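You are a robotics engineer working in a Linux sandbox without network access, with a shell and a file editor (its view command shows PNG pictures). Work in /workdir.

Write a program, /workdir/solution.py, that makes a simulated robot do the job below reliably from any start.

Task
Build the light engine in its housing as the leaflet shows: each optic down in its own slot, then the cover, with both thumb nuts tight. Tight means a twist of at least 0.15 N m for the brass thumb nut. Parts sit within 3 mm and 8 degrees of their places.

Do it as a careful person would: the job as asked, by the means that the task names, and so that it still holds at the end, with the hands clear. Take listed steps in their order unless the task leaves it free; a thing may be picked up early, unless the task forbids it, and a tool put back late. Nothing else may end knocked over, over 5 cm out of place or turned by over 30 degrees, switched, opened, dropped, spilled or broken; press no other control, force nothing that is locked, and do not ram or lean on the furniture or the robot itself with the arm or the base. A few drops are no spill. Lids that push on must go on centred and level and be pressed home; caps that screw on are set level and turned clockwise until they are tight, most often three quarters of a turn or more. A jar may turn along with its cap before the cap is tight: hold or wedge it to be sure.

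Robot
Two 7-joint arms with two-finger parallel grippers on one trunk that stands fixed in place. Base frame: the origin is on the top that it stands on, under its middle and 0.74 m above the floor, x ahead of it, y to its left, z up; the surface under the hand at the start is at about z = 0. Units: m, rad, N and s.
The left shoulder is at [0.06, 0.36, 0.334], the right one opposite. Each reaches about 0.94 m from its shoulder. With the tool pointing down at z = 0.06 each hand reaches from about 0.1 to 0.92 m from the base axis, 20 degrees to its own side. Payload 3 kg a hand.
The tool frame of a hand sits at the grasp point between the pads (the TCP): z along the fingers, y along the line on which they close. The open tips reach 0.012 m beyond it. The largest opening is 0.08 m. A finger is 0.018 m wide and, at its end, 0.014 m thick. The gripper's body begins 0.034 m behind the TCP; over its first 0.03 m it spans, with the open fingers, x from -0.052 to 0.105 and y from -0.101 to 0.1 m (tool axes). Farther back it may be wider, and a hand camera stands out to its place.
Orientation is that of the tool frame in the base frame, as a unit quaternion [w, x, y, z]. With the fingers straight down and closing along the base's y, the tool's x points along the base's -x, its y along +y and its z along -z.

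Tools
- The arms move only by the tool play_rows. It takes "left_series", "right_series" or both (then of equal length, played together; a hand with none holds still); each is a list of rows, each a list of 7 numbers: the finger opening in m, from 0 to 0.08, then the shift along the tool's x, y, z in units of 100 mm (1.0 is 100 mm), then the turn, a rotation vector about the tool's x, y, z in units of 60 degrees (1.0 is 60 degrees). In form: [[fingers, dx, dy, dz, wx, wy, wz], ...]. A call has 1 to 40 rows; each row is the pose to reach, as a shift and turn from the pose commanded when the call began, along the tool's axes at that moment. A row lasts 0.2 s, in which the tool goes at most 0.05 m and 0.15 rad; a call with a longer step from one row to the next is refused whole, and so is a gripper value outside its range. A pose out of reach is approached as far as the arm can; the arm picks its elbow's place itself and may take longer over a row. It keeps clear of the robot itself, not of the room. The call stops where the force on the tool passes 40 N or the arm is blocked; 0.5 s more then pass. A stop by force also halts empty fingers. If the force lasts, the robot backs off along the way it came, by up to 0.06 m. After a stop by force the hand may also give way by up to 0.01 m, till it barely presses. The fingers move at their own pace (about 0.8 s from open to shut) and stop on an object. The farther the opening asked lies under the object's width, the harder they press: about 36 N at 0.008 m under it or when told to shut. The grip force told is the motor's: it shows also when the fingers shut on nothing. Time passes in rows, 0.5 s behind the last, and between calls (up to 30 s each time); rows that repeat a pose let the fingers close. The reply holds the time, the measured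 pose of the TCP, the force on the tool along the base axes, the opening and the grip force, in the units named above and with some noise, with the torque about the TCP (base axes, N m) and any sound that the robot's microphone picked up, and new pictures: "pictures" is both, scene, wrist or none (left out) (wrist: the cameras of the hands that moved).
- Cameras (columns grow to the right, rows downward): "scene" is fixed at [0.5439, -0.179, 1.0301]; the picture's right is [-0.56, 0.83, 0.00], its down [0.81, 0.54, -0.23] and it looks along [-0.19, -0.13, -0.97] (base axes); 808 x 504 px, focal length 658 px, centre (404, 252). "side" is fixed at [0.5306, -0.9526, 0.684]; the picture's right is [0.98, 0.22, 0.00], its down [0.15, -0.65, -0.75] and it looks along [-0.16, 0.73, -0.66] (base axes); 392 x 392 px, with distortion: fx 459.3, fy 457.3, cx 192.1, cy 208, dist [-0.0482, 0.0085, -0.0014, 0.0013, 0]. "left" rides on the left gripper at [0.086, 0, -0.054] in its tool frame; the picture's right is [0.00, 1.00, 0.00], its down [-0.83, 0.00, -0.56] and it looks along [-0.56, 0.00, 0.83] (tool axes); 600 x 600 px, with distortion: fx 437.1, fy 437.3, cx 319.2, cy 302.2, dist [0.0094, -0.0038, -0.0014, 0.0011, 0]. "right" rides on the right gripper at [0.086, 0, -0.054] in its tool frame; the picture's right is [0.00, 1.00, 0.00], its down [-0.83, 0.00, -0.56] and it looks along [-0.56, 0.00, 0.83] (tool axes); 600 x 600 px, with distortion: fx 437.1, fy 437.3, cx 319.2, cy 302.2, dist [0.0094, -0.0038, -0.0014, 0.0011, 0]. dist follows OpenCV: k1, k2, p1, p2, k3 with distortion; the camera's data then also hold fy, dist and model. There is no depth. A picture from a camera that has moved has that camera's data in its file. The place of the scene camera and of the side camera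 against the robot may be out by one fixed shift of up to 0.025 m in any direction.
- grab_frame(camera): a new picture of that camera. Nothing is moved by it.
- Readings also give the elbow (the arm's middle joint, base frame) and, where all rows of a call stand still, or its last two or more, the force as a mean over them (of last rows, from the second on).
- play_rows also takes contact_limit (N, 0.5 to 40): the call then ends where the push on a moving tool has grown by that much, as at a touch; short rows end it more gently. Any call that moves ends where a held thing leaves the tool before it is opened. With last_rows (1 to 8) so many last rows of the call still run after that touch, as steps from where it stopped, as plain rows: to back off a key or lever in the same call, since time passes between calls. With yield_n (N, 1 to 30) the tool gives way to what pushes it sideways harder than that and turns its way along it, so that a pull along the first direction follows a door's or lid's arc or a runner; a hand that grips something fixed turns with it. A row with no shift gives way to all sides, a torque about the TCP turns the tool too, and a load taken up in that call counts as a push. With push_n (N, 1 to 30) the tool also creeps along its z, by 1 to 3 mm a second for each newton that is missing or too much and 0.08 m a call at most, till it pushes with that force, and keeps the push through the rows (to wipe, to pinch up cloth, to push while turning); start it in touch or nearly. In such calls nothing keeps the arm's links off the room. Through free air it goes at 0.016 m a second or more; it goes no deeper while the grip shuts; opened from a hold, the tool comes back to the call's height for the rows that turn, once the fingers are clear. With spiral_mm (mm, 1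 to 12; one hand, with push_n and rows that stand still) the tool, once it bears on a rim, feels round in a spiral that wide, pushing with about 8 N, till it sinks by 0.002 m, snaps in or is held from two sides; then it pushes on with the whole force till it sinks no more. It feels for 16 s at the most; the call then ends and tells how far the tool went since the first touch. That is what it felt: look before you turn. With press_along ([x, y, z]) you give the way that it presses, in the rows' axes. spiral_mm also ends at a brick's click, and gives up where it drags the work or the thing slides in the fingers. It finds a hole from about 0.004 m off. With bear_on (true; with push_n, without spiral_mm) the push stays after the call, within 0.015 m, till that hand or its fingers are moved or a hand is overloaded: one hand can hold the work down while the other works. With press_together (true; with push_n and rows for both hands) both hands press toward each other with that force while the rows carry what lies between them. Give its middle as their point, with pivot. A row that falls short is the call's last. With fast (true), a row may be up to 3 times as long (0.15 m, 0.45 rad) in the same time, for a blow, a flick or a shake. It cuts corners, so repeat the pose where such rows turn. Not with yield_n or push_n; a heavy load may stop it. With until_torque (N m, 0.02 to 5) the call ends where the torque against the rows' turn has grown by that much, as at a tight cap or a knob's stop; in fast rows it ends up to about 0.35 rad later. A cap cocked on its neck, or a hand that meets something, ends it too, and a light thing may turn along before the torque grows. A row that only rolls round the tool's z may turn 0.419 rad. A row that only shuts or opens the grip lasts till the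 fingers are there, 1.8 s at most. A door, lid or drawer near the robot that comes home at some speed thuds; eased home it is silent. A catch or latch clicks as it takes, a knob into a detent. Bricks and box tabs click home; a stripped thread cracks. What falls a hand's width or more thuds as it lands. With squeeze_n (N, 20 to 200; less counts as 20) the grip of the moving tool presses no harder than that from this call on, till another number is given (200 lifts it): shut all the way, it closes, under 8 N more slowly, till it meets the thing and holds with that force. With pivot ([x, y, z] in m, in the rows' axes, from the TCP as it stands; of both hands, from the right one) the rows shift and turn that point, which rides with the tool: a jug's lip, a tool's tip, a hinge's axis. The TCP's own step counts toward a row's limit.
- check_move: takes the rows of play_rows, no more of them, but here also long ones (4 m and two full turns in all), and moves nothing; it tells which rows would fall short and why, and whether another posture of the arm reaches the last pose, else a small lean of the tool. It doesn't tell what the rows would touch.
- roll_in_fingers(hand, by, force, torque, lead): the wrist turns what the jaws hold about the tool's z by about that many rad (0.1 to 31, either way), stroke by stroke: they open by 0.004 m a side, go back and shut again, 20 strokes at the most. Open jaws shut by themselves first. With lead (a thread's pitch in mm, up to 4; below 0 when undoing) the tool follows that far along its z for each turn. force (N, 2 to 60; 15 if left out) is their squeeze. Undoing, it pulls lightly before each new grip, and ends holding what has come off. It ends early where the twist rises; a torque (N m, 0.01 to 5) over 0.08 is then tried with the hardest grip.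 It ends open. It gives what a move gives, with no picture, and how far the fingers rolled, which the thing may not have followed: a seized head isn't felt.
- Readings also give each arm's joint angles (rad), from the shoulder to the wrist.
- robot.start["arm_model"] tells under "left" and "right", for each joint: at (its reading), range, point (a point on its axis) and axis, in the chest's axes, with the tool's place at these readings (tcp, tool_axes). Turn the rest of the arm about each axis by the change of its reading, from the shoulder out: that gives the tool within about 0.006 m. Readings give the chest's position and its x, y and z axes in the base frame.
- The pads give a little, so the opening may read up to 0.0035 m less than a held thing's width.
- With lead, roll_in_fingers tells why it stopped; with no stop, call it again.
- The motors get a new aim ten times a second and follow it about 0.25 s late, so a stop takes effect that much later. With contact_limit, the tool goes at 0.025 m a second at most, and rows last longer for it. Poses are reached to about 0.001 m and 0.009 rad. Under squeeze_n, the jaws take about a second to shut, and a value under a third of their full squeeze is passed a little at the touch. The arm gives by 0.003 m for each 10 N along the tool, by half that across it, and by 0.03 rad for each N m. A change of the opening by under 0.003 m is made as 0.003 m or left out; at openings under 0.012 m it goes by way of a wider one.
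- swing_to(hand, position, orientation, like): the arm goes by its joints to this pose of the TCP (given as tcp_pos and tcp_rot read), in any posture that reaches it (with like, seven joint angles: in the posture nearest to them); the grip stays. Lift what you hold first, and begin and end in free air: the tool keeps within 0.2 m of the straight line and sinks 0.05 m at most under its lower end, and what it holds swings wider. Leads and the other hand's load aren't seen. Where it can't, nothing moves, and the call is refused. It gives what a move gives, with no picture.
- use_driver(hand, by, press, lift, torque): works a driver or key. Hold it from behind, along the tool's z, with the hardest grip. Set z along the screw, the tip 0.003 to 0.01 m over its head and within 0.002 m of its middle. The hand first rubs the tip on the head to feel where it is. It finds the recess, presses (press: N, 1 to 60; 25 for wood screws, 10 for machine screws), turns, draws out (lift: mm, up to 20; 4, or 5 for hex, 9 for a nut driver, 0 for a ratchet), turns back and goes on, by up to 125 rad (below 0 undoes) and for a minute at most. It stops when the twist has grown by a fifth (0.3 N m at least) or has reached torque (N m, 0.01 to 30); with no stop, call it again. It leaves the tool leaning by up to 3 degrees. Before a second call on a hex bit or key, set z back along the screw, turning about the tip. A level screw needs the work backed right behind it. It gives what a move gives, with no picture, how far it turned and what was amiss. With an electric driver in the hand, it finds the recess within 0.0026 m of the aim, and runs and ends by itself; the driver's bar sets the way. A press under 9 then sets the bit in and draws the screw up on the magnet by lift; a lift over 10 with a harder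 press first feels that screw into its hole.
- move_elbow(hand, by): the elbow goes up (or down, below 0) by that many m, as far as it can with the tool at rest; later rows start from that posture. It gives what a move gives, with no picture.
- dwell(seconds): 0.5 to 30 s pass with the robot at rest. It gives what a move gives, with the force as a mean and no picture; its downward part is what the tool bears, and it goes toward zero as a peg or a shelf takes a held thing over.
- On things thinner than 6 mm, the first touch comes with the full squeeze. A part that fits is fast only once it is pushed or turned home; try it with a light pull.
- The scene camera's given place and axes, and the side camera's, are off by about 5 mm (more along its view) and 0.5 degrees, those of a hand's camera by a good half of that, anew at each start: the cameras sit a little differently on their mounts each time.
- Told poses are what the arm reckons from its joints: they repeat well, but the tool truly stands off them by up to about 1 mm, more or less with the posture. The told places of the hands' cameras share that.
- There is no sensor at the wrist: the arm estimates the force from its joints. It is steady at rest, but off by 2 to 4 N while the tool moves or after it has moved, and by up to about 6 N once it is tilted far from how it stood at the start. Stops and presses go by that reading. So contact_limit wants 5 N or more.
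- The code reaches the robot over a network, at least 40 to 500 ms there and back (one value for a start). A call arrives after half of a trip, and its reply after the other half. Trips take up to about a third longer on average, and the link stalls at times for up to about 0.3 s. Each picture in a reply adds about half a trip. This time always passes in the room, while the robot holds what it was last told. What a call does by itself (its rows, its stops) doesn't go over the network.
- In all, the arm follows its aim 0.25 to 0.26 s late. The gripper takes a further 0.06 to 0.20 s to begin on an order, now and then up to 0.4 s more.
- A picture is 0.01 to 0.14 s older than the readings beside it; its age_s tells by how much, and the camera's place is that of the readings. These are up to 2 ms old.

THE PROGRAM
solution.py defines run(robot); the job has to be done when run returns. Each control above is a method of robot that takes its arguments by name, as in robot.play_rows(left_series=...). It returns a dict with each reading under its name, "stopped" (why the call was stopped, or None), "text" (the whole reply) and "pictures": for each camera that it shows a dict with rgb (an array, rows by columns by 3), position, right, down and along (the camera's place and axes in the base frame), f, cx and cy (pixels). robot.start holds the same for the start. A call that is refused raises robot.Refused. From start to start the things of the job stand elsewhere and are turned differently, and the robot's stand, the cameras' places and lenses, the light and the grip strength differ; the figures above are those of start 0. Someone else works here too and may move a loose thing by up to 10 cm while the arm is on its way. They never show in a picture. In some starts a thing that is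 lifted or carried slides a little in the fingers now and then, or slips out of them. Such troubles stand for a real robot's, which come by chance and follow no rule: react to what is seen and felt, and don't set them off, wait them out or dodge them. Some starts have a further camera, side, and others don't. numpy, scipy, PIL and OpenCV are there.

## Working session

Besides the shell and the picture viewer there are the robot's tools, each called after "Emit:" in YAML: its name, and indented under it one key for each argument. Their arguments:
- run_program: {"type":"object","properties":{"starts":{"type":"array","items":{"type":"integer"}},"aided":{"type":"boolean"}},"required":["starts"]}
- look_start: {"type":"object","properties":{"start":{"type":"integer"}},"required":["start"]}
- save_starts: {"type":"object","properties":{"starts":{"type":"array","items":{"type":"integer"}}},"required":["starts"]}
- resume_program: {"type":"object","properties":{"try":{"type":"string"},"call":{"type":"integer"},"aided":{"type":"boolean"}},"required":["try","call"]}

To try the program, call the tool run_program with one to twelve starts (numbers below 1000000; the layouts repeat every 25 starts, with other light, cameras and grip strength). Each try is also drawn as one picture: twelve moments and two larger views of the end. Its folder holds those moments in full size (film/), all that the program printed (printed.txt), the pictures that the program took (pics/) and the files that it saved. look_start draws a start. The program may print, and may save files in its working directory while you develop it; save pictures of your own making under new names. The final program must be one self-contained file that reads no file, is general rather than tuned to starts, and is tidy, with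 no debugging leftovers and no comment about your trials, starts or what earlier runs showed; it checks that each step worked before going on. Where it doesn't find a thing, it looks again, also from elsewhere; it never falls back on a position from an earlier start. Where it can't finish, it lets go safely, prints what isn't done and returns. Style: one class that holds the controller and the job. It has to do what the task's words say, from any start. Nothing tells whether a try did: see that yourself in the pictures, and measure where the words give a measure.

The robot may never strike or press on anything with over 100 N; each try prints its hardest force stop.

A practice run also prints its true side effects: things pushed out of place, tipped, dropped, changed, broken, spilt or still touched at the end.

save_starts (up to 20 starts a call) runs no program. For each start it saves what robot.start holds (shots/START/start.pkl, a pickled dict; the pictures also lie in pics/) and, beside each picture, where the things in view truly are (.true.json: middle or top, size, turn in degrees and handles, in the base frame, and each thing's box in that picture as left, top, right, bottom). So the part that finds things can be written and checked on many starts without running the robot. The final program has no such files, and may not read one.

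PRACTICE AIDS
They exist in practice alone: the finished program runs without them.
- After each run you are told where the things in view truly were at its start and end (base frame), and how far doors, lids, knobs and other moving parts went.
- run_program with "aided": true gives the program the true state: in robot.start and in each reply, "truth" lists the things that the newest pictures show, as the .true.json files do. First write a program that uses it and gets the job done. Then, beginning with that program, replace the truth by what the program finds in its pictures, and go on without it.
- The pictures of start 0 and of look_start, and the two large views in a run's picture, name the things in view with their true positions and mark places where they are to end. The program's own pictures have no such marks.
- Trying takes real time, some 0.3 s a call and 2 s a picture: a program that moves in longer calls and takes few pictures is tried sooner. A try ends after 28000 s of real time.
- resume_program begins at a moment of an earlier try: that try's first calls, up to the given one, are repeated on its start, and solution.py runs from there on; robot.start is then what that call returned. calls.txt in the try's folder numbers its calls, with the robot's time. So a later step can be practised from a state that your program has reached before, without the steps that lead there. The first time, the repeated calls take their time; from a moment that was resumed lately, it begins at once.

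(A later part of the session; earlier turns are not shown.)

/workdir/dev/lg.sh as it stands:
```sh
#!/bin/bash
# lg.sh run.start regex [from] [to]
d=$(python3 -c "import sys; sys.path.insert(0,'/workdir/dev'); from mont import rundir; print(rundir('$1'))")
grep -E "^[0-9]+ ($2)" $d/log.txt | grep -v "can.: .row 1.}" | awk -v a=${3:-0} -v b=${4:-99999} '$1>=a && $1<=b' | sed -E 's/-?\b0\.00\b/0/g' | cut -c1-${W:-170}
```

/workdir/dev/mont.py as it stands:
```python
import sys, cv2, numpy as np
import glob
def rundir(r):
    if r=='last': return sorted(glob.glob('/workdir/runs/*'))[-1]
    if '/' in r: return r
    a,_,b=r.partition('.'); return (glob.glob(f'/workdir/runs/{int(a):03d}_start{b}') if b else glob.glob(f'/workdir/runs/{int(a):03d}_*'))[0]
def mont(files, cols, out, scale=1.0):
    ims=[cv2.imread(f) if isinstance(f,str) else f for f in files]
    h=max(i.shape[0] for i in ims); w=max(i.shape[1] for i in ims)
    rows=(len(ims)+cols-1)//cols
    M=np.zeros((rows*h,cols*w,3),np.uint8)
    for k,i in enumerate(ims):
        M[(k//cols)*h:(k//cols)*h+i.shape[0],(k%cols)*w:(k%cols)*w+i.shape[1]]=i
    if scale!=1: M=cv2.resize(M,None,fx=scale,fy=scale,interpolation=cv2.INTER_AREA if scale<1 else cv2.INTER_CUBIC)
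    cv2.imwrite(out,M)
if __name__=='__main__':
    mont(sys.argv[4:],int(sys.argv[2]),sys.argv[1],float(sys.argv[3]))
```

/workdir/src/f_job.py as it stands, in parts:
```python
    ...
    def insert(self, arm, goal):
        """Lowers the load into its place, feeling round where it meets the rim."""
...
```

Emit:
run_program:
  starts: [15,17,19,21,22,23,24,5,11,14]

```text
start 15: the program ran to its end; ended at 5818 s after 2639 calls; force stops 1, the hardest at 98 N; side effects: pressed on annex right with the arm or base; picture: runs/035_start15/film.png
truly, at the start (base frame, m): ultraviolet filter middle [0.606, -0.372, 0.027], turned -54.0 degrees; lens array middle [0.528, -0.428, 0.027], turned -54.0 degrees; lens array middle [0.592, -0.463, 0.027], turned -54.0 degrees; polarising converter middle [0.67, -0.407, 0.027], turned -54.0 degrees; condenser middle [0.514, -0.519, 0.027], turned -54.0 degrees; yellow colour splitter middle [0.566, -0.482, 0.027], turned -54.0 degrees; pink colour splitter middle [0.554, -0.409, 0.027], turned -54.0 degrees; fold mirror middle [0.476, -0.465, 0.027], turned -54.0 degrees; fold mirror middle [0.644, -0.426, 0.027], turned -54.0 degrees; fold mirror middle [0.632, -0.353, 0.027], turned -54.0 degrees; relay lens middle [0.58, -0.391, 0.027], turned -54.0 degrees; blue picture panel middle [0.618, -0.444, 0.034], turned -54.0 degrees; green picture panel middle [0.502, -0.447, 0.034], turned -54.0 degrees; red picture panel middle [0.54, -0.5, 0.034], turned -54.0 degrees; cross prism middle [0.091, -0.202, 0.017], turned 147.0 degrees; flanged objective middle [0.241, -0.185, 0.02], turned 23.0 degrees
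truly, at the end (base frame, m): ultraviolet filter middle [0.279, -0.1, 0.031], turned 45.0 degrees; lens array middle [0.296, -0.117, 0.031], turned 45.0 degrees; lens array middle [0.313, -0.133, 0.031], turned 45.0 degrees; polarising converter middle [0.331, -0.151, 0.031], turned 45.0 degrees; condenser middle [0.349, -0.17, 0.031], turned 45.0 degrees; yellow colour splitter middle [0.379, -0.2, 0.031], turned -90.0 degrees; pink colour splitter middle [0.416, -0.237, 0.031], turned -90.0 degrees; fold mirror middle [0.331, -0.247, 0.031], turned -90.0 degrees; fold mirror middle [0.454, -0.274, 0.031], turned -90.0 degrees; fold mirror middle [0.406, -0.322, 0.031], turned 0.0 degrees; relay lens middle [0.43, -0.299, 0.031], turned -45.0 degrees; blue picture panel middle [0.351, -0.269, 0.038], turned 45.0 degrees; green picture panel middle [0.385, -0.268, 0.038], turned -45.0 degrees; red picture panel middle [0.385, -0.302, 0.038], turned 45.0 degrees; cross prism middle [0.368, -0.285, 0.029], turned 135.0 degrees; flanged objective middle [0.331, -0.322, 0.032], turned -45.0 degrees
Stopped: no hand can get at the red panel. Not done: red panel, cover, nut, nut.

start 17: the program ran to its end; ended at 1502 s after 600 calls; force stops 0; side effects: none; picture: runs/035_start17/film.png
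truly, at the start (base frame, m): ultraviolet filter middle [0.598, -0.373, 0.027], turned -52.0 degrees; lens array middle [0.522, -0.431, 0.027], turned -52.0 degrees; lens array middle [0.588, -0.464, 0.027], turned -52.0 degrees; polarising converter middle [0.664, -0.405, 0.027], turned -52.0 degrees; condenser middle [0.512, -0.523, 0.027], turned -52.0 degrees; yellow colour splitter middle [0.563, -0.484, 0.027], turned -52.0 degrees; pink colour splitter middle [0.547, -0.412, 0.027], turned -52.0 degrees; fold mirror middle [0.472, -0.471, 0.027], turned -52.0 degrees; fold mirror middle [0.638, -0.425, 0.027], turned -52.0 degrees; fold mirror middle [0.623, -0.353, 0.027], turned -52.0 degrees; relay lens middle [0.573, -0.392, 0.027], turned -52.0 degrees; blue picture panel middle [0.613, -0.444, 0.034], turned -52.0 degrees; green picture panel middle [0.497, -0.451, 0.034], turned -52.0 degrees; red picture panel middle [0.537, -0.503, 0.034], turned -52.0 degrees; cross prism middle [0.254, -0.345, 0.017], turned 71.0 degrees; flanged objective middle [0.207, -0.203, 0.02], turned 166.0 degrees
truly, at the end (base frame, m): ultraviolet filter middle [0.279, -0.1, 0.031], turned 45.0 degrees; lens array middle [0.296, -0.117, 0.031], turned 45.0 degrees; lens array middle [0.313, -0.134, 0.031], turned 45.0 degrees; polarising converter middle [0.33, -0.151, 0.031], turned 45.0 degrees; condenser middle [0.349, -0.169, 0.031], turned 45.0 degrees; yellow colour splitter middle [0.379, -0.2, 0.031], turned -90.0 degrees; pink colour splitter middle [0.417, -0.237, 0.031], turned -90.0 degrees; fold mirror middle [0.331, -0.248, 0.031], turned 90.0 degrees; fold mirror middle [0.454, -0.275, 0.031], turned -90.0 degrees; fold mirror middle [0.406, -0.323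, 0.031], turned 0.0 degrees; relay lens middle [0.43, -0.299, 0.031], turned -45.0 degrees; blue picture panel middle [0.351, -0.268, 0.038], turned 44.0 degrees; green picture panel middle [0.385, -0.268, 0.038], turned -45.0 degrees; red picture panel middle [0.386, -0.302, 0.038], turned 45.0 degrees; cross prism middle [0.368, -0.285, 0.029], turned 45.0 degrees; flanged objective middle [0.331, -0.322, 0.032], turned -45.0 degrees
All optics sit in their slots, the cover is on and both thumb nuts are tight.

start 19: the program ran to its end; ended at 1354 s after 576 calls; force stops 0; side effects: none; picture: runs/035_start19/film.png
truly, at the start (base frame, m): ultraviolet filter middle [0.585, -0.369, 0.027], turned -41.0 degrees; lens array middle [0.523, -0.442, 0.027], turned -41.0 degrees; lens array middle [0.593, -0.461, 0.027], turned -41.0 degrees; polarising converter middle [0.656, -0.388, 0.027], turned -41.0 degrees; condenser middle [0.531, -0.533, 0.027], turned -41.0 degrees; yellow colour splitter middle [0.573, -0.485, 0.027], turned -41.0 degrees; pink colour splitter middle [0.543, -0.418, 0.027], turned -41.0 degrees; fold mirror middle [0.481, -0.49, 0.027], turned -41.0 degrees; fold mirror middle [0.635, -0.412, 0.027], turned -41.0 degrees; fold mirror middle [0.606, -0.345, 0.027], turned -41.0 degrees; relay lens middle [0.564, -0.393, 0.027], turned -41.0 degrees; blue picture panel middle [0.614, -0.437, 0.034], turned -41.0 degrees; green picture panel middle [0.502, -0.466, 0.034], turned -41.0 degrees; red picture panel middle [0.552, -0.509, 0.034], turned -41.0 degrees; cross prism middle [0.525, -0.228, 0.017], turned -114.0 degrees; flanged objective middle [0.327, -0.44, 0.02], turned -29.0 degrees
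truly, at the end (base frame, m): ultraviolet filter middle [0.279, -0.1, 0.031], turned 45.0 degrees; lens array middle [0.296, -0.117, 0.031], turned 44.0 degrees; lens array middle [0.313, -0.134, 0.031], turned 45.0 degrees; polarising converter middle [0.33, -0.151, 0.031], turned 45.0 degrees; condenser middle [0.348, -0.169, 0.031], turned 44.0 degrees; yellow colour splitter middle [0.379, -0.199, 0.031], turned -90.0 degrees; pink colour splitter middle [0.416, -0.237, 0.031], turned -91.0 degrees; fold mirror middle [0.331, -0.247, 0.031], turned 90.0 degrees; fold mirror middle [0.454, -0.274, 0.031], turned -90.0 degrees; fold mirror middle [0.405, -0.322, 0.031], turned 0.0 degrees; relay lens middle [0.429, -0.298, 0.031], turned -45.0 degrees; blue picture panel middle [0.351, -0.268, 0.038], turned 45.0 degrees; green picture panel middle [0.385, -0.268, 0.038], turned -45.0 degrees; red picture panel middle [0.385, -0.302, 0.038], turned 45.0 degrees; cross prism middle [0.368, -0.285, 0.029], turned -136.0 degrees; flanged objective middle [0.331, -0.322, 0.032], turned -45.0 degrees
All optics sit in their slots, the cover is on and both thumb nuts are tight.

start 21: the program ran to its end; ended at 1449 s after 577 calls; force stops 0; side effects: none; picture: runs/035_start21/film.png
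truly, at the start (base frame, m): ultraviolet filter middle [0.596, -0.426, 0.027], turned -69.0 degrees; lens array middle [0.507, -0.461, 0.027], turned -69.0 degrees; lens array middle [0.561, -0.511, 0.027], turned -69.0 degrees; polarising converter middle [0.65, -0.475, 0.027], turned -69.0 degrees; condenser middle [0.472, -0.546, 0.027], turned -69.0 degrees; yellow colour splitter middle [0.531, -0.522, 0.027], turned -69.0 degrees; pink colour splitter middle [0.537, -0.449, 0.027], turned -69.0 degrees; fold mirror middle [0.448, -0.484, 0.027], turned -69.0 degrees; fold mirror middle [0.621, -0.487, 0.027], turned -69.0 degrees; fold mirror middle [0.626, -0.414, 0.027], turned -69.0 degrees; relay lens middle [0.567, -0.437, 0.027], turned -69.0 degrees; blue picture panel middle [0.591, -0.499, 0.034], turned -69.0 degrees; green picture panel middle [0.477, -0.473, 0.034], turned -69.0 degrees; red picture panel middle [0.501, -0.534, 0.034], turned -69.0 degrees; cross prism middle [0.535, -0.213, 0.017], turned -78.0 degrees; flanged objective middle [0.15, -0.257, 0.02], turned 70.0 degrees
truly, at the end (base frame, m): ultraviolet filter middle [0.28, -0.1, 0.031], turned 45.0 degrees; lens array middle [0.297, -0.117, 0.031], turned 45.0 degrees; lens array middle [0.313, -0.134, 0.031], turned 46.0 degrees; polarising converter middle [0.33, -0.151, 0.031], turned 45.0 degrees; condenser middle [0.349, -0.169, 0.031], turned 45.0 degrees; yellow colour splitter middle [0.379, -0.2, 0.031], turned -90.0 degrees; pink colour splitter middle [0.417, -0.237, 0.031], turned -90.0 degrees; fold mirror middle [0.331, -0.247, 0.031], turned -90.0 degrees; fold mirror middle [0.454, -0.274, 0.031], turned -90.0 degrees; fold mirror middle [0.406, -0.322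, 0.031], turned 0.0 degrees; relay lens middle [0.43, -0.299, 0.031], turned -45.0 degrees; blue picture panel middle [0.352, -0.268, 0.038], turned 45.0 degrees; green picture panel middle [0.386, -0.268, 0.038], turned -45.0 degrees; red picture panel middle [0.385, -0.302, 0.038], turned 45.0 degrees; cross prism middle [0.368, -0.285, 0.029], turned -45.0 degrees; flanged objective middle [0.331, -0.323, 0.032], turned -45.0 degrees
All optics sit in their slots, the cover is on and both thumb nuts are tight.

start 22: the program ran to its end; ended at 1301 s after 614 calls; force stops 0; side effects: none; picture: runs/035_start22/film.png
truly, at the start (base frame, m): ultraviolet filter middle [0.526, -0.386, 0.027], turned -48.0 degrees; lens array middle [0.455, -0.45, 0.027], turned -48.0 degrees; lens array middle [0.523, -0.478, 0.027], turned -48.0 degrees; polarising converter middle [0.594, -0.413, 0.027], turned -48.0 degrees; condenser middle [0.452, -0.542, 0.027], turned -48.0 degrees; yellow colour splitter middle [0.499, -0.499, 0.027], turned -48.0 degrees; pink colour splitter middle [0.479, -0.429, 0.027], turned -48.0 degrees; fold mirror middle [0.407, -0.493, 0.027], turned -48.0 degrees; fold mirror middle [0.57, -0.435, 0.027], turned -48.0 degrees; fold mirror middle [0.55, -0.365, 0.027], turned -48.0 degrees; relay lens middle [0.502, -0.408, 0.027], turned -48.0 degrees; blue picture panel middle [0.547, -0.456, 0.034], turned -48.0 degrees; green picture panel middle [0.431, -0.472, 0.034], turned -48.0 degrees; red picture panel middle [0.476, -0.521, 0.034], turned -48.0 degrees; cross prism middle [0.258, -0.213, 0.017], turned 112.0 degrees; flanged objective middle [0.156, -0.143, 0.02], turned -44.0 degrees
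truly, at the end (base frame, m): ultraviolet filter middle [0.28, -0.1, 0.031], turned 45.0 degrees; lens array middle [0.297, -0.117, 0.031], turned 45.0 degrees; lens array middle [0.313, -0.134, 0.031], turned 45.0 degrees; polarising converter middle [0.33, -0.151, 0.031], turned 45.0 degrees; condenser middle [0.348, -0.169, 0.031], turned 45.0 degrees; yellow colour splitter middle [0.379, -0.199, 0.031], turned -90.0 degrees; pink colour splitter middle [0.417, -0.237, 0.031], turned -90.0 degrees; fold mirror middle [0.331, -0.248, 0.031], turned 90.0 degrees; fold mirror middle [0.454, -0.275, 0.031], turned -90.0 degrees; fold mirror middle [0.405, -0.323, 0.031], turned 0.0 degrees; relay lens middle [0.429, -0.298, 0.031], turned -45.0 degrees; blue picture panel middle [0.351, -0.268, 0.038], turned 45.0 degrees; green picture panel middle [0.385, -0.268, 0.038], turned -45.0 degrees; red picture panel middle [0.386, -0.302, 0.038], turned 45.0 degrees; cross prism middle [0.368, -0.285, 0.029], turned 135.0 degrees; flanged objective middle [0.331, -0.323, 0.032], turned -45.0 degrees
All optics sit in their slots, the cover is on and both thumb nuts are tight.

start 23: the program ran to its end; ended at 1581 s after 739 calls; force stops 0; side effects: none; picture: runs/035_start23/film.png
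truly, at the start (base frame, m): ultraviolet filter middle [0.554, -0.34, 0.027], turned -48.0 degrees; lens array middle [0.482, -0.404, 0.027], turned -48.0 degrees; lens array middle [0.55, -0.431, 0.027], turned -48.0 degrees; polarising converter middle [0.622, -0.367, 0.027], turned -48.0 degrees; condenser middle [0.479, -0.496, 0.027], turned -48.0 degrees; yellow colour splitter middle [0.527, -0.453, 0.027], turned -48.0 degrees; pink colour splitter middle [0.506, -0.382, 0.027], turned -48.0 degrees; fold mirror middle [0.435, -0.446, 0.027], turned -48.0 degrees; fold mirror middle [0.598, -0.389, 0.027], turned -48.0 degrees; fold mirror middle [0.578, -0.318, 0.027], turned -48.0 degrees; relay lens middle [0.53, -0.361, 0.027], turned -48.0 degrees; blue picture panel middle [0.574, -0.41, 0.034], turned -48.0 degrees; green picture panel middle [0.459, -0.425, 0.034], turned -48.0 degrees; red picture panel middle [0.503, -0.474, 0.034], turned -48.0 degrees; cross prism middle [0.196, -0.225, 0.017], turned -143.0 degrees; flanged objective middle [0.422, -0.134, 0.02], turned 29.0 degrees
truly, at the end (base frame, m): 
All optics sit in their slots, the cover is on and both thumb nuts are tight.

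start 24: the program ran to its end; ended at 1237 s after 593 calls; force stops 0; side effects: none; picture: runs/035_start24/film.png
truly, at the start (base frame, m): ultraviolet filter middle [0.611, -0.422, 0.027], turned -77.0 degrees; lens array middle [0.517, -0.443, 0.027], turned -77.0 degrees; lens array middle [0.563, -0.501, 0.027], turned -77.0 degrees; polarising converter middle [0.656, -0.48, 0.027], turned -77.0 degrees; condenser middle [0.469, -0.522, 0.027], turned -77.0 degrees; yellow colour splitter middle [0.531, -0.508, 0.027], turned -77.0 degrees; pink colour splitter middle [0.548, -0.436, 0.027], turned -77.0 degrees; fold mirror middle [0.455, -0.457, 0.027], turned -77.0 degrees; fold mirror middle [0.625, -0.487, 0.027], turned -77.0 degrees; fold mirror middle [0.642, -0.415, 0.027], turned -77.0 degrees; relay lens middle [0.579, -0.429, 0.027], turned -77.0 degrees; blue picture panel middle [0.594, -0.494, 0.034], turned -77.0 degrees; green picture panel middle [0.486, -0.45, 0.034], turned -77.0 degrees; red picture panel middle [0.5, -0.515, 0.034], turned -77.0 degrees; cross prism middle [0.143, -0.239, 0.017], turned 139.0 degrees; flanged objective middle [0.17, -0.159, 0.02], turned 59.0 degrees
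truly, at the end (base frame, m): ultraviolet filter middle [0.279, -0.1, 0.031], turned 45.0 degrees; lens array middle [0.296, -0.117, 0.031], turned 45.0 degrees; lens array middle [0.313, -0.133, 0.031], turned 45.0 degrees; polarising converter middle [0.331, -0.151, 0.031], turned 45.0 degrees; condenser middle [0.349, -0.169, 0.031], turned 45.0 degrees; yellow colour splitter middle [0.379, -0.199, 0.031], turned -90.0 degrees; pink colour splitter middle [0.416, -0.237, 0.031], turned -90.0 degrees; fold mirror middle [0.331, -0.247, 0.031], turned -90.0 degrees; fold mirror middle [0.454, -0.275, 0.031], turned -90.0 degrees; fold mirror middle [0.406, -0.322, 0.031], turned 0.0 degrees; relay lens middle [0.43, -0.299, 0.031], turned -45.0 degrees; blue picture panel middle [0.352, -0.268, 0.038], turned -135.0 degrees; green picture panel middle [0.385, -0.268, 0.038], turned -45.0 degrees; red picture panel middle [0.386, -0.302, 0.038], turned -135.0 degrees; cross prism middle [0.369, -0.285, 0.029], turned 45.0 degrees; flanged objective middle [0.331, -0.323, 0.032], turned -45.0 degrees
All optics sit in their slots, the cover is on and both thumb nuts are tight.

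start 5: the program ran to its end; ended at 2116 s after 908 calls; force stops 2, the hardest at 40 N; side effects: none; picture: runs/035_start5/film.png
truly, at the start (base frame, m): ultraviolet filter middle [0.408, -0.374, 0.027], turned -27.0 degrees; lens array middle [0.364, -0.459, 0.027], turned -27.0 degrees; lens array middle [0.438, -0.461, 0.027], turned -27.0 degrees; polarising converter middle [0.481, -0.375, 0.027], turned -27.0 degrees; condenser middle [0.394, -0.546, 0.027], turned -27.0 degrees; yellow colour splitter middle [0.423, -0.489, 0.027], turned -27.0 degrees; pink colour splitter middle [0.379, -0.43, 0.027], turned -27.0 degrees; fold mirror middle [0.335, -0.516, 0.027], turned -27.0 degrees; fold mirror middle [0.467, -0.404, 0.027], turned -27.0 degrees; fold mirror middle [0.423, -0.345, 0.027], turned -27.0 degrees; relay lens middle [0.393, -0.402, 0.027], turned -27.0 degrees; blue picture panel middle [0.452, -0.432, 0.034], turned -27.0 degrees; green picture panel middle [0.35, -0.487, 0.034], turned -27.0 degrees; red picture panel middle [0.408, -0.518, 0.034], turned -27.0 degrees; cross prism middle [0.17, -0.277, 0.017], turned -159.0 degrees; flanged objective middle [0.266, -0.366, 0.02], turned -5.0 degrees
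truly, at the end (base frame, m): ultraviolet filter middle [0.209, -0.029, 0.031], turned 45.0 degrees; lens array middle [0.226, -0.046, 0.031], turned 45.0 degrees; lens array middle [0.243, -0.063, 0.031], turned 45.0 degrees; polarising converter middle [0.26, -0.08, 0.031], turned 45.0 degrees; condenser middle [0.278, -0.098, 0.031], turned 45.0 degrees; yellow colour splitter middle [0.308, -0.129, 0.031], turned 90.0 degrees; pink colour splitter middle [0.346, -0.166, 0.031], turned 90.0 degrees; fold mirror middle [0.261, -0.176, 0.031], turned 90.0 degrees; fold mirror middle [0.383, -0.204, 0.031], turned 90.0 degrees; fold mirror middle [0.335, -0.251, 0.031], turned 0.0 degrees; relay lens middle [0.359, -0.228, 0.031], turned -45.0 degrees; blue picture panel middle [0.281, -0.197, 0.038], turned 45.0 degrees; green picture panel middle [0.315, -0.197, 0.038], turned -45.0 degrees; red picture panel middle [0.315, -0.231, 0.038], turned 45.0 degrees; cross prism middle [0.298, -0.214, 0.029], turned -135.0 degrees; flanged objective middle [0.26, -0.252, 0.032], turned -45.0 degrees
All optics sit in their slots, the cover is on and both thumb nuts are tight.

start 11: the program ran to its end; ended at 2162 s after 862 calls; force stops 2, the hardest at 46 N; side effects: none; picture: runs/035_start11/film.png
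truly, at the start (base frame, m): ultraviolet filter middle [0.545, -0.29, 0.027], turned -48.0 degrees; lens array middle [0.473, -0.353, 0.027], turned -48.0 degrees; lens array middle [0.541, -0.381, 0.027], turned -48.0 degrees; polarising converter middle [0.612, -0.318, 0.027], turned -48.0 degrees; condenser middle [0.469, -0.445, 0.027], turned -48.0 degrees; yellow colour splitter middle [0.517, -0.403, 0.027], turned -48.0 degrees; pink colour splitter middle [0.497, -0.332, 0.027], turned -48.0 degrees; fold mirror middle [0.425, -0.396, 0.027], turned -48.0 degrees; fold mirror middle [0.588, -0.339, 0.027], turned -48.0 degrees; fold mirror middle [0.568, -0.268, 0.027], turned -48.0 degrees; relay lens middle [0.521, -0.311, 0.027], turned -48.0 degrees; blue picture panel middle [0.565, -0.36, 0.034], turned -48.0 degrees; green picture panel middle [0.449, -0.375, 0.034], turned -48.0 degrees; red picture panel middle [0.493, -0.424, 0.034], turned -48.0 degrees; cross prism middle [0.349, -0.375, 0.017], turned -9.0 degrees; flanged objective middle [0.356, -0.05, 0.02], turned -139.0 degrees
truly, at the end (base frame, m): ultraviolet filter middle [0.209, -0.029, 0.031], turned 45.0 degrees; lens array middle [0.226, -0.046, 0.031], turned 45.0 degrees; lens array middle [0.243, -0.063, 0.031], turned 45.0 degrees; polarising converter middle [0.26, -0.08, 0.031], turned 45.0 degrees; condenser middle [0.278, -0.099, 0.031], turned 45.0 degrees; yellow colour splitter middle [0.309, -0.129, 0.031], turned -90.0 degrees; pink colour splitter middle [0.346, -0.166, 0.031], turned -90.0 degrees; fold mirror middle [0.26, -0.177, 0.031], turned 90.0 degrees; fold mirror middle [0.383, -0.203, 0.031], turned -90.0 degrees; fold mirror middle [0.336, -0.252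, 0.031], turned 0.0 degrees; relay lens middle [0.359, -0.228, 0.031], turned -45.0 degrees; blue picture panel middle [0.281, -0.198, 0.038], turned 45.0 degrees; green picture panel middle [0.315, -0.197, 0.038], turned -45.0 degrees; red picture panel middle [0.314, -0.231, 0.038], turned 45.0 degrees; cross prism middle [0.298, -0.214, 0.029], turned 46.0 degrees; flanged objective middle [0.26, -0.252, 0.032], turned -45.0 degrees
All optics sit in their slots, the cover is on and both thumb nuts are tight.

start 14: the program ran to its end; ended at 2112 s after 1030 calls; force stops 0; side effects: none; picture: runs/035_start14/film.png
truly, at the start (base frame, m): ultraviolet filter middle [0.582, -0.378, 0.027], turned -78.0 degrees; lens array middle [0.488, -0.397, 0.027], turned -78.0 degrees; lens array middle [0.533, -0.455, 0.027], turned -78.0 degrees; polarising converter middle [0.627, -0.436, 0.027], turned -78.0 degrees; condenser middle [0.439, -0.475, 0.027], turned -78.0 degrees; yellow colour splitter middle [0.501, -0.462, 0.027], turned -78.0 degrees; pink colour splitter middle [0.519, -0.391, 0.027], turned -78.0 degrees; fold mirror middle [0.425, -0.411, 0.027], turned -78.0 degrees; fold mirror middle [0.595, -0.442, 0.027], turned -78.0 degrees; fold mirror middle [0.613, -0.371, 0.027], turned -78.0 degrees; relay lens middle [0.55, -0.384, 0.027], turned -78.0 degrees; blue picture panel middle [0.564, -0.449, 0.034], turned -78.0 degrees; green picture panel middle [0.456, -0.404, 0.034], turned -78.0 degrees; red picture panel middle [0.47, -0.468, 0.034], turned -78.0 degrees; cross prism middle [0.229, -0.416, 0.017], turned 65.0 degrees; flanged objective middle [0.161, -0.246, 0.02], turned -81.0 degrees
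truly, at the end (base frame, m): 
Stopped: list index out of range. Not done: nut.
```

```bash
cd /workdir
W=200 dev/lg.sh 35.15 "SETBACK|found|STOP s|STOP t[^o]|extra|END|REFUSED|CRASH|STEP" | head -90
```

```text
61 STEP prism
139 STEP red panel
165 STEP green panel
184 STEP blue panel
207 STEP mirror
230 STEP mirror
249 STEP mirror
271 STEP relay lens
290 STEP pink splitter
309 STEP yellow splitter
320 STOP stopped in row 9 (right hand): the held thing left the tool; the commanded pose is now the measured one
320 extra {'heard': 'thud'}
322 SETBACK the yellow splitter slipped out of the fingers
340 found yellow splitter slant 92 [175.21 84.05 5.84]   
372 found yellow splitter slant 90 [299.81 -179.68 2.64]   
395 found yellow splitter slant 0 [239.82 -150.89 19.06]   
414 STEP lens array
436 STEP lens array
459 STEP ultraviolet filter
482 STEP condenser
505 STEP converter
524 STEP objective
537 SETBACK the objective is not where it was
572 found objective slant 0 [-161.67 -115.93 19.57]   
603 found objective slant 0 [299.96 -181.01 20.15]   
633 STEP red panel
1023 found red panel slant 85 [-601.41 196.22 13.39]   
1033 SETBACK no hand can get at the red panel
1100 found red panel slant 88 [-603.09 202.81 13.44]   
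1100 SETBACK no hand can get at the red panel
1146 found red panel slant 101 [-603.16 203.50 12.26]   
1146 SETBACK no hand can get at the red panel
1193 found red panel slant 96 [-600.83 198.24 14.07]   
1203 SETBACK no hand can get at the red panel
1270 found red panel slant 92 [-601.74 192.35 12.80]   
1281 SETBACK no hand can get at the red panel
1348 found red panel slant 93 [-602.48 196.71 12.98]   
1359 SETBACK no hand can get at the red panel
1428 found red panel slant 85 [-600.30 198.75 14.83]   
1439 SETBACK no hand can get at the red panel
1508 found red panel slant 92 [-602.90 198.11 12.62]   
1516 SETBACK no hand can get at the red panel
1583 found red panel slant 85 [-602.60 199.36 13.86]   
1583 SETBACK no hand can get at the red panel
1629 found red panel slant 91 [-602.22 193.63 12.95]   
1639 SETBACK no hand can get at the red panel
1702 found red panel slant 96 [-602.83 196.76 12.30]   
1711 SETBACK no hand can get at the red panel
1775 found red panel slant 89 [-601.09 187.98 13.00]   
1786 SETBACK no hand can get at the red panel
2236 STOP stopped in row 1 (left hand): the arm was blocked (forearm on something outside); the commanded pose is now the measured one
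2236 extra {'the left forearm leant on something, up to 231 N': ''}
2239 STOP stopped in row 1 (left hand): the arm was blocked (forearm on something outside); the commanded pose is now the measured one
2239 extra {'the left forearm leant on something, up to 193 N': ''}
2242 STOP stopped in row 1 (left hand): the arm was blocked (forearm on something outside); the commanded pose is now the measured one
2242 extra {'the left forearm leant on something, up to 116 N': ''}
2266 STOP stopped in row 1 (left hand): the arm was blocked (forearm on something outside); the commanded pose is now the measured one
2266 extra {'the left forearm leant on something, up to 111 N': ''}
2272 STOP stopped in row 1 (left hand): the arm was blocked (forearm on something outside); the commanded pose is now the measured one
2272 extra {'the left forearm leant on something, up to 100 N': ''}
2278 STOP stopped in row 1 (left hand): the arm was blocked (forearm on something outside); the commanded pose is now the measured one
2278 extra {'the left forearm leant on something, up to 80 N': ''}
2329 extra {'left hand out of reach, approached as far as the arm can': 'row 4 (row 4: the arm would meet the other arm; short by 0.007 m and 0.07 rad)'}
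2530 found red panel slant 90 [-202.21 -199.69 13.57]   
2566 found cover slant 0 [-329.96 -90.23 8.36]   
2567 SETBACK no hand can get at the red panel
2601 found red panel slant 90 [-208.21 -203.31 11.49]   
2616 STOP stopped in row 3 (right hand): the force on the tool passed its limit at 98 N (the readings are from after the stop); the commanded pose is now the measured one
2632 found cover slant 0 [299.04 -180.27 9.14]   
2639 SETBACK no hand can get at the red panel
2639 END sim 5817.30 cpu 3094.43
```

```bash
cd /workdir && for s in 14 5 11; do echo == $s; W=200 dev/lg.sh 35.$s "SETBACK|found|STOP s|STOP t[^o]|extra|END|REFUSED|CRASH" | head -40; done
```

```text
== 14
95 SETBACK the prism is not where it was
114 found prism slant 0 [39.65 -267.79 16.16]   
138 found prism slant 0 [29.94 180.00 16.11]   
220 found blue panel slant 0 [30.87 180.10 24.56]   
336 found mirror slant 0 [-53.00 0 31.00]  placed 
366 STOP stopped in row 3 (right hand): the held thing left the tool; the commanded pose is now the measured one
368 SETBACK the mirror slipped out of the fingers
377 found mirror slant 17 [326.73 46.01 33.88]   
402 found mirror slant 0 [30.02 180.03 18.97]   
430 found mirror slant 0 [53.00 68.00 31.00]  placed 
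460 STOP stopped in row 4 (right hand): the held thing left the tool; the commanded pose is now the measured one
462 SETBACK the pink splitter slipped out of the fingers
480 found pink splitter slant 21 [240.55 26.27 34.08]   
503 found pink splitter slant 0 [30.29 180.57 18.97]   
611 STOP stopped in row 9 (right hand): the held thing left the tool; the commanded pose is now the measured one
613 SETBACK the condenser slipped out of the fingers
631 found condenser slant 65 [168.58 1.62 14.11]   
658 found condenser slant 0 [28.78 180.67 18.97]   
726 SETBACK the objective is not where it was
761 found objective slant 0 [-124.05 -118.76 20.30]   
793 found objective slant 0 [30.30 179.74 19.97]   
851 STOP stopped in row 3 (left hand): the held thing left the tool; the commanded pose is now the measured one
853 SETBACK the cover slipped out of the fingers
878 found cover slant 0 [-332.56 107.64 9.24]   
949 STOP the twist at the wrist rose to the torque asked for
994 SETBACK no hand can get at the nut
1030 END sim 2012.20 cpu 598.35
== 5
83 found prism slant 0 [-209.62 -89.52 16.97]   
188 found red panel slant 0 [-210.09 -90.35 26.59]   
301 found blue panel slant 0 [-210.26 -89.50 26.59]   
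379 found mirror slant 0 [-53.00 0 31.00]  placed 
407 found mirror slant 0 [53.00 0 31.00]  placed 
657 found objective slant 0 [-209.82 -90.29 21.09]   
714 found objective slant 0 [211.17 119.21 20.78]   
784 STOP stopped in row 13 (right hand): the force on the tool passed its limit at 40 N (the readings are from after the stop); the commanded pose is now the measured one
786 STOP stopped in row 7 (right hand): the force on the tool passed its limit at 40 N (the readings are from after the stop); the commanded pose is now the measured one
827 STOP the twist at the wrist rose to the torque asked for
830 STOP the twist at the wrist rose to the torque asked for
908 END sim 2107.40 cpu 320.21
== 11
85 STOP stopped in row 7 (left hand): the arm was blocked (forearm on something outside); the commanded pose is now the measured one
85 extra {'the left forearm leant on something, up to 118 N': ''}
86 extra {'left hand out of reach, approached as far as the arm can': 'row 1', 'the left forearm leant on something, up to 25 N': ''}
111 STOP stopped in row 23 (right hand): the force on the tool passed its limit at 40 N (the readings are from after the stop); the commanded pose is now the measured one
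129 STOP stopped in row 20 (right hand): the force on the tool passed its limit at 46 N (the readings are from after the stop); the commanded pose is now the measured one
149 found red panel slant 0 [-180.43 -59.35 25.52]   
280 found blue panel slant 0 [-179.58 -59.19 25.41]   
346 found mirror slant 0 [-53.00 0 31.00]  placed 
583 found objective slant 0 [-179.73 -59.77 19.91]   
673 found mirror slant 0 [53.00 68.00 31.00]  placed 
696 SETBACK the arm was stopped while it carried the cover
705 found cover slant 0 [-299.61 90.37 9.12]   
750 STOP the twist at the wrist rose to the torque asked for
753 STOP the twist at the wrist rose to the torque asked for
820 found nut slant 0 [-179.78 -61.02 8.01]   
849 STOP the twist at the wrist rose to the torque asked for
852 STOP the twist at the wrist rose to the torque asked for
862 END sim 2161.80 cpu 268.45
```

```bash
cd /workdir && W=230 dev/lg.sh 35.11 "" 60 135 | grep -v " short " | head -70; d=$(python3 -c "import sys; sys.path.insert(0,'dev'); from mont import rundir; print(rundir('35.11'))"); sed -n 78,90p $d/calls.txt | cut -c1-200
```

```text
79 elbow left [2.527, -0.494, -1.426, 1.892, -0.501, 1.36, 0.663] 137.92 [-470.32 360.88 618.92]
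80 raised [2.525, -0.496, -1.424, 1.892, -0.501, 1.358, 0.663] 137.84 80.00
81 elbow left [2.85, -0.63, -1.656, 1.855, -0.658, 1.295, 0.86] 163.65 [-410.98 366.69 585.85]
82 raised [2.85, -0.63, -1.656, 1.855, -0.658, 1.295, 0.859] 163.64 80.00
83 seek rack 0.65 0.83 543 [518.20 -357.75 0 | 0 0 -48.43]
83 seek prism 0.63 0.97 71 [348.02 -375.38 0 | 0 0 -9.11]
83 seek prism 0.43 0.55 71 [350.61 -374.71 0 | 0 0 58.45]
85 STOP stopped in row 7 (left hand): the arm was blocked (forearm on something outside); the commanded pose is now the measured one
85 extra {'the left forearm leant on something, up to 118 N': ''}
85 elbow left [2.197, -0.728, -1.084, 2.054, -0.639, 1.496, 0.759] 205.34 [-531.29 427.40 596.87]
86 extra {'left hand out of reach, approached as far as the arm can': 'row 1', 'the left forearm leant on something, up to 25 N': ''}
86 raised [0.962, -0.251, -0.161, 2.096, -0.047, 1.285, 0.29] 13.53 80.00
94 seek nut 0.93 0.85 39 [30.28 -141.06 0 | 0 0 16.87]
94 MAP housing [297.32 -215.01 0.15 | -0.06 -0.07 -45.11]
94 MAP leaflet [430.32 -40.60 -8.06 | 0 0 -45.81]
94 MAP rack [518.20 -357.75 0 | 0 0 -48.43]
94 MAP cover [206.88 134.06 0 | 0 0 49.21]
94 MAP objective [354.66 -50.24 0 | 0 0 -138.47]
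94 MAP prism [348.02 -375.38 0 | 0 0 -9.11]
94 MAP nut [137.33 181.79 0 | 0 0 -16.87]
94 MAP nut [30.28 -141.06 0 | 0 0 16.87]
94 STEP prism
94 unwind [0.101, -0.836, 0.468, 2.569, 0.25, 1.955, -0.18] [-71.14 114.53 -23.57]
94 elbow right [0.101, -0.836, 0.468, 2.569, 0.25, 1.955, -0.18] 136.87 [-209.59 -391.59 599.80]
95 raised [0.332, -0.773, 0.291, 2.576, 0.192, 1.916, -0.033] 80.19 80.00
98 unwound [-0.33, -0.426, 0.054, 2.386, 0.023, 1.18, -0.021] [0.22 0.01 0.30 | 0.10 -0.13 -0.12]
100 option right prism 31.05 [0 0 26.00 | 180.00 -15.00 180.00] 26 [-3, 288, 26, -51, 2, 15] [31, 278, 38, -32, -4, 15]
102 locate prism 0.97 249 [348.28 -375.17 0 | 0 0 -8.90] [0.23 0.25 0 | 0 0 0.21]
106 gripped 26.00 [-1.10 1.70 -1.50] [-0.19 -0.31 0.05 | -0.05 0.10 -0.35]
110 housing 0.98 418 [0.17 0.08 -0.13 | 0 0 -0.02]
111 STOP stopped in row 23 (right hand): the force on the tool passed its limit at 40 N (the readings are from after the stop); the commanded pose is now the measured one
111 lowered -0.32 [-0.12 0.60 0.30 | -0.09 0.11 -0.51] [-0.70 -0.40 -1.10] [0.124, 0.162, 0.365, 2.889]
117 seat prism 2 0.97 0.91 417 [0.32 0.42 0.21 | 0.10 -0.06 0.46]
117 STEP red panel
117 takes red panel 0 759
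119 option right red panel 24.16 [0 0 38.25 | 180.00 -28.00 -90.00] 28.00 [-9, 437, 46, 5, -21, 18] [74, 240, 38, 1, -20, 19]
121 rack 0.93 918 [518.47 -356.96 0.10 | 0 0 -48.37]
121 locate red panel 0.78 162 [492.47 -424.23 8.10 | 0 0 -48.29] [0.01 -0.12 0 | 0 0 0.08]
125 gripped 27.00 [-2.40 2.10 -1.00] [-0.52 0.17 0 | -0.13 -0.17 0.18]
129 STOP stopped in row 20 (right hand): the force on the tool passed its limit at 46 N (the readings are from after the stop); the commanded pose is now the measured one
129 lowered 0.20 [0.14 -0.14 -0.15 | -0.11 -0.07 -0.19] [-2.50 0.40 1.40] [0.461, 0.229, 0.831, 2.871]
78 99.0 s check_move
79 103.2 s play_rows
80 104.5 s move_elbow
81 106.4 s play_rows
82 107.6 s move_elbow
83 108.1 s grab_frame
84 110.6 s check_move
85 112.8 s play_rows
86 115.5 s move_elbow
87 116.0 s check_move
88 118.1 s play_rows
89 118.5 s check_move
90 121.7 s play_rows
```

```bash
cd /workdir && ls runs/035_start11 runs/035_start11/film | head -50; cat dev/fk.py; cat dev/dry5.py
```

```text
runs/035_start11:
calls.txt
film
film.png
log.txt
pics
printed.txt
rec.pkl
snap.pkl
solution.py

runs/035_start11/film:
00_0s.png
01_48s.png
02_98s.png
03_162s.png
04_290s.png
05_444s.png
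06_703s.png
07_868s.png
08_1080s.png
09_1337s.png
10_1767s.png
11_2162s.png
import sys; sys.path.insert(0,'/workdir/dev')
from dry import *
def fk(model,chest,q):
    T=np.eye(4); pts=[]
    for a,p,q0,qi in zip(model['axis'],model['point'],model['at'],list(q)+list(model['at'][len(q):])):
        p=1000*np.array(p); pts.append(carry(T,p)+chest)
        T=T@shift(*p)@nudge([0,0,0,*np.degrees(qi-q0)*np.array(a)])@shift(*-p)
    return np.array(pts),carry(T,1000*np.array(model['tcp']))+chest
if __name__=='__main__':
    b=make(8); s=b.robot.start; H=level(368.72,-284.68,0,-45.18); Lf=level(545.65,-151.72,3.1,-57.41)
    for q,pol in (([-0.206,0.904,1.072,2.302],[-51,575,78,66,17,-44]),([-0.248,0.784,0.972,2.576],None)):
        P,t=fk(s['arm_model']['left'],1000*np.array(s['chest position']),q)
        print(P[:5]); print(carry(inv(H),P[:5])); print('leaflet frame',carry(inv(Lf),P[:5]))
        if pol:
            j=posture(b.arms[0],from_polar(b.arms[0],pol)); print('model',j.elbow,j.wrist)
# planner on a snapshot: dry5.py RUN.START call name
import sys; sys.path.insert(0,'/workdir/dev')
from dry import *
from mont import rundir
S=pickle.loads(pickle.load(open(rundir(sys.argv[1])+'/snap.pkl','rb'))[int(sys.argv[2])]); b=make(int(sys.argv[1].split('.')[1])%25)
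for t,o in zip(b.things,S['things']):
    t.pose,t.holder=o.pose,o.holder
    if o.place is not None: t.place=next(p for n,p in STEPS if np.allclose(p,o.place))
part=next(p for p in b.parts if p.name==sys.argv[3] and p.place is None and p.holder is None); t=time.time()
for _ in range(6):
    if part.place is None: b.advance(part,next(p for n,p in b.undone() if n==part.name))
for nm,pl,lg in b.plans: print(lg,pl.grip.least)
print([l for l in L if l[0]=='takes'],time.time()-t)
```

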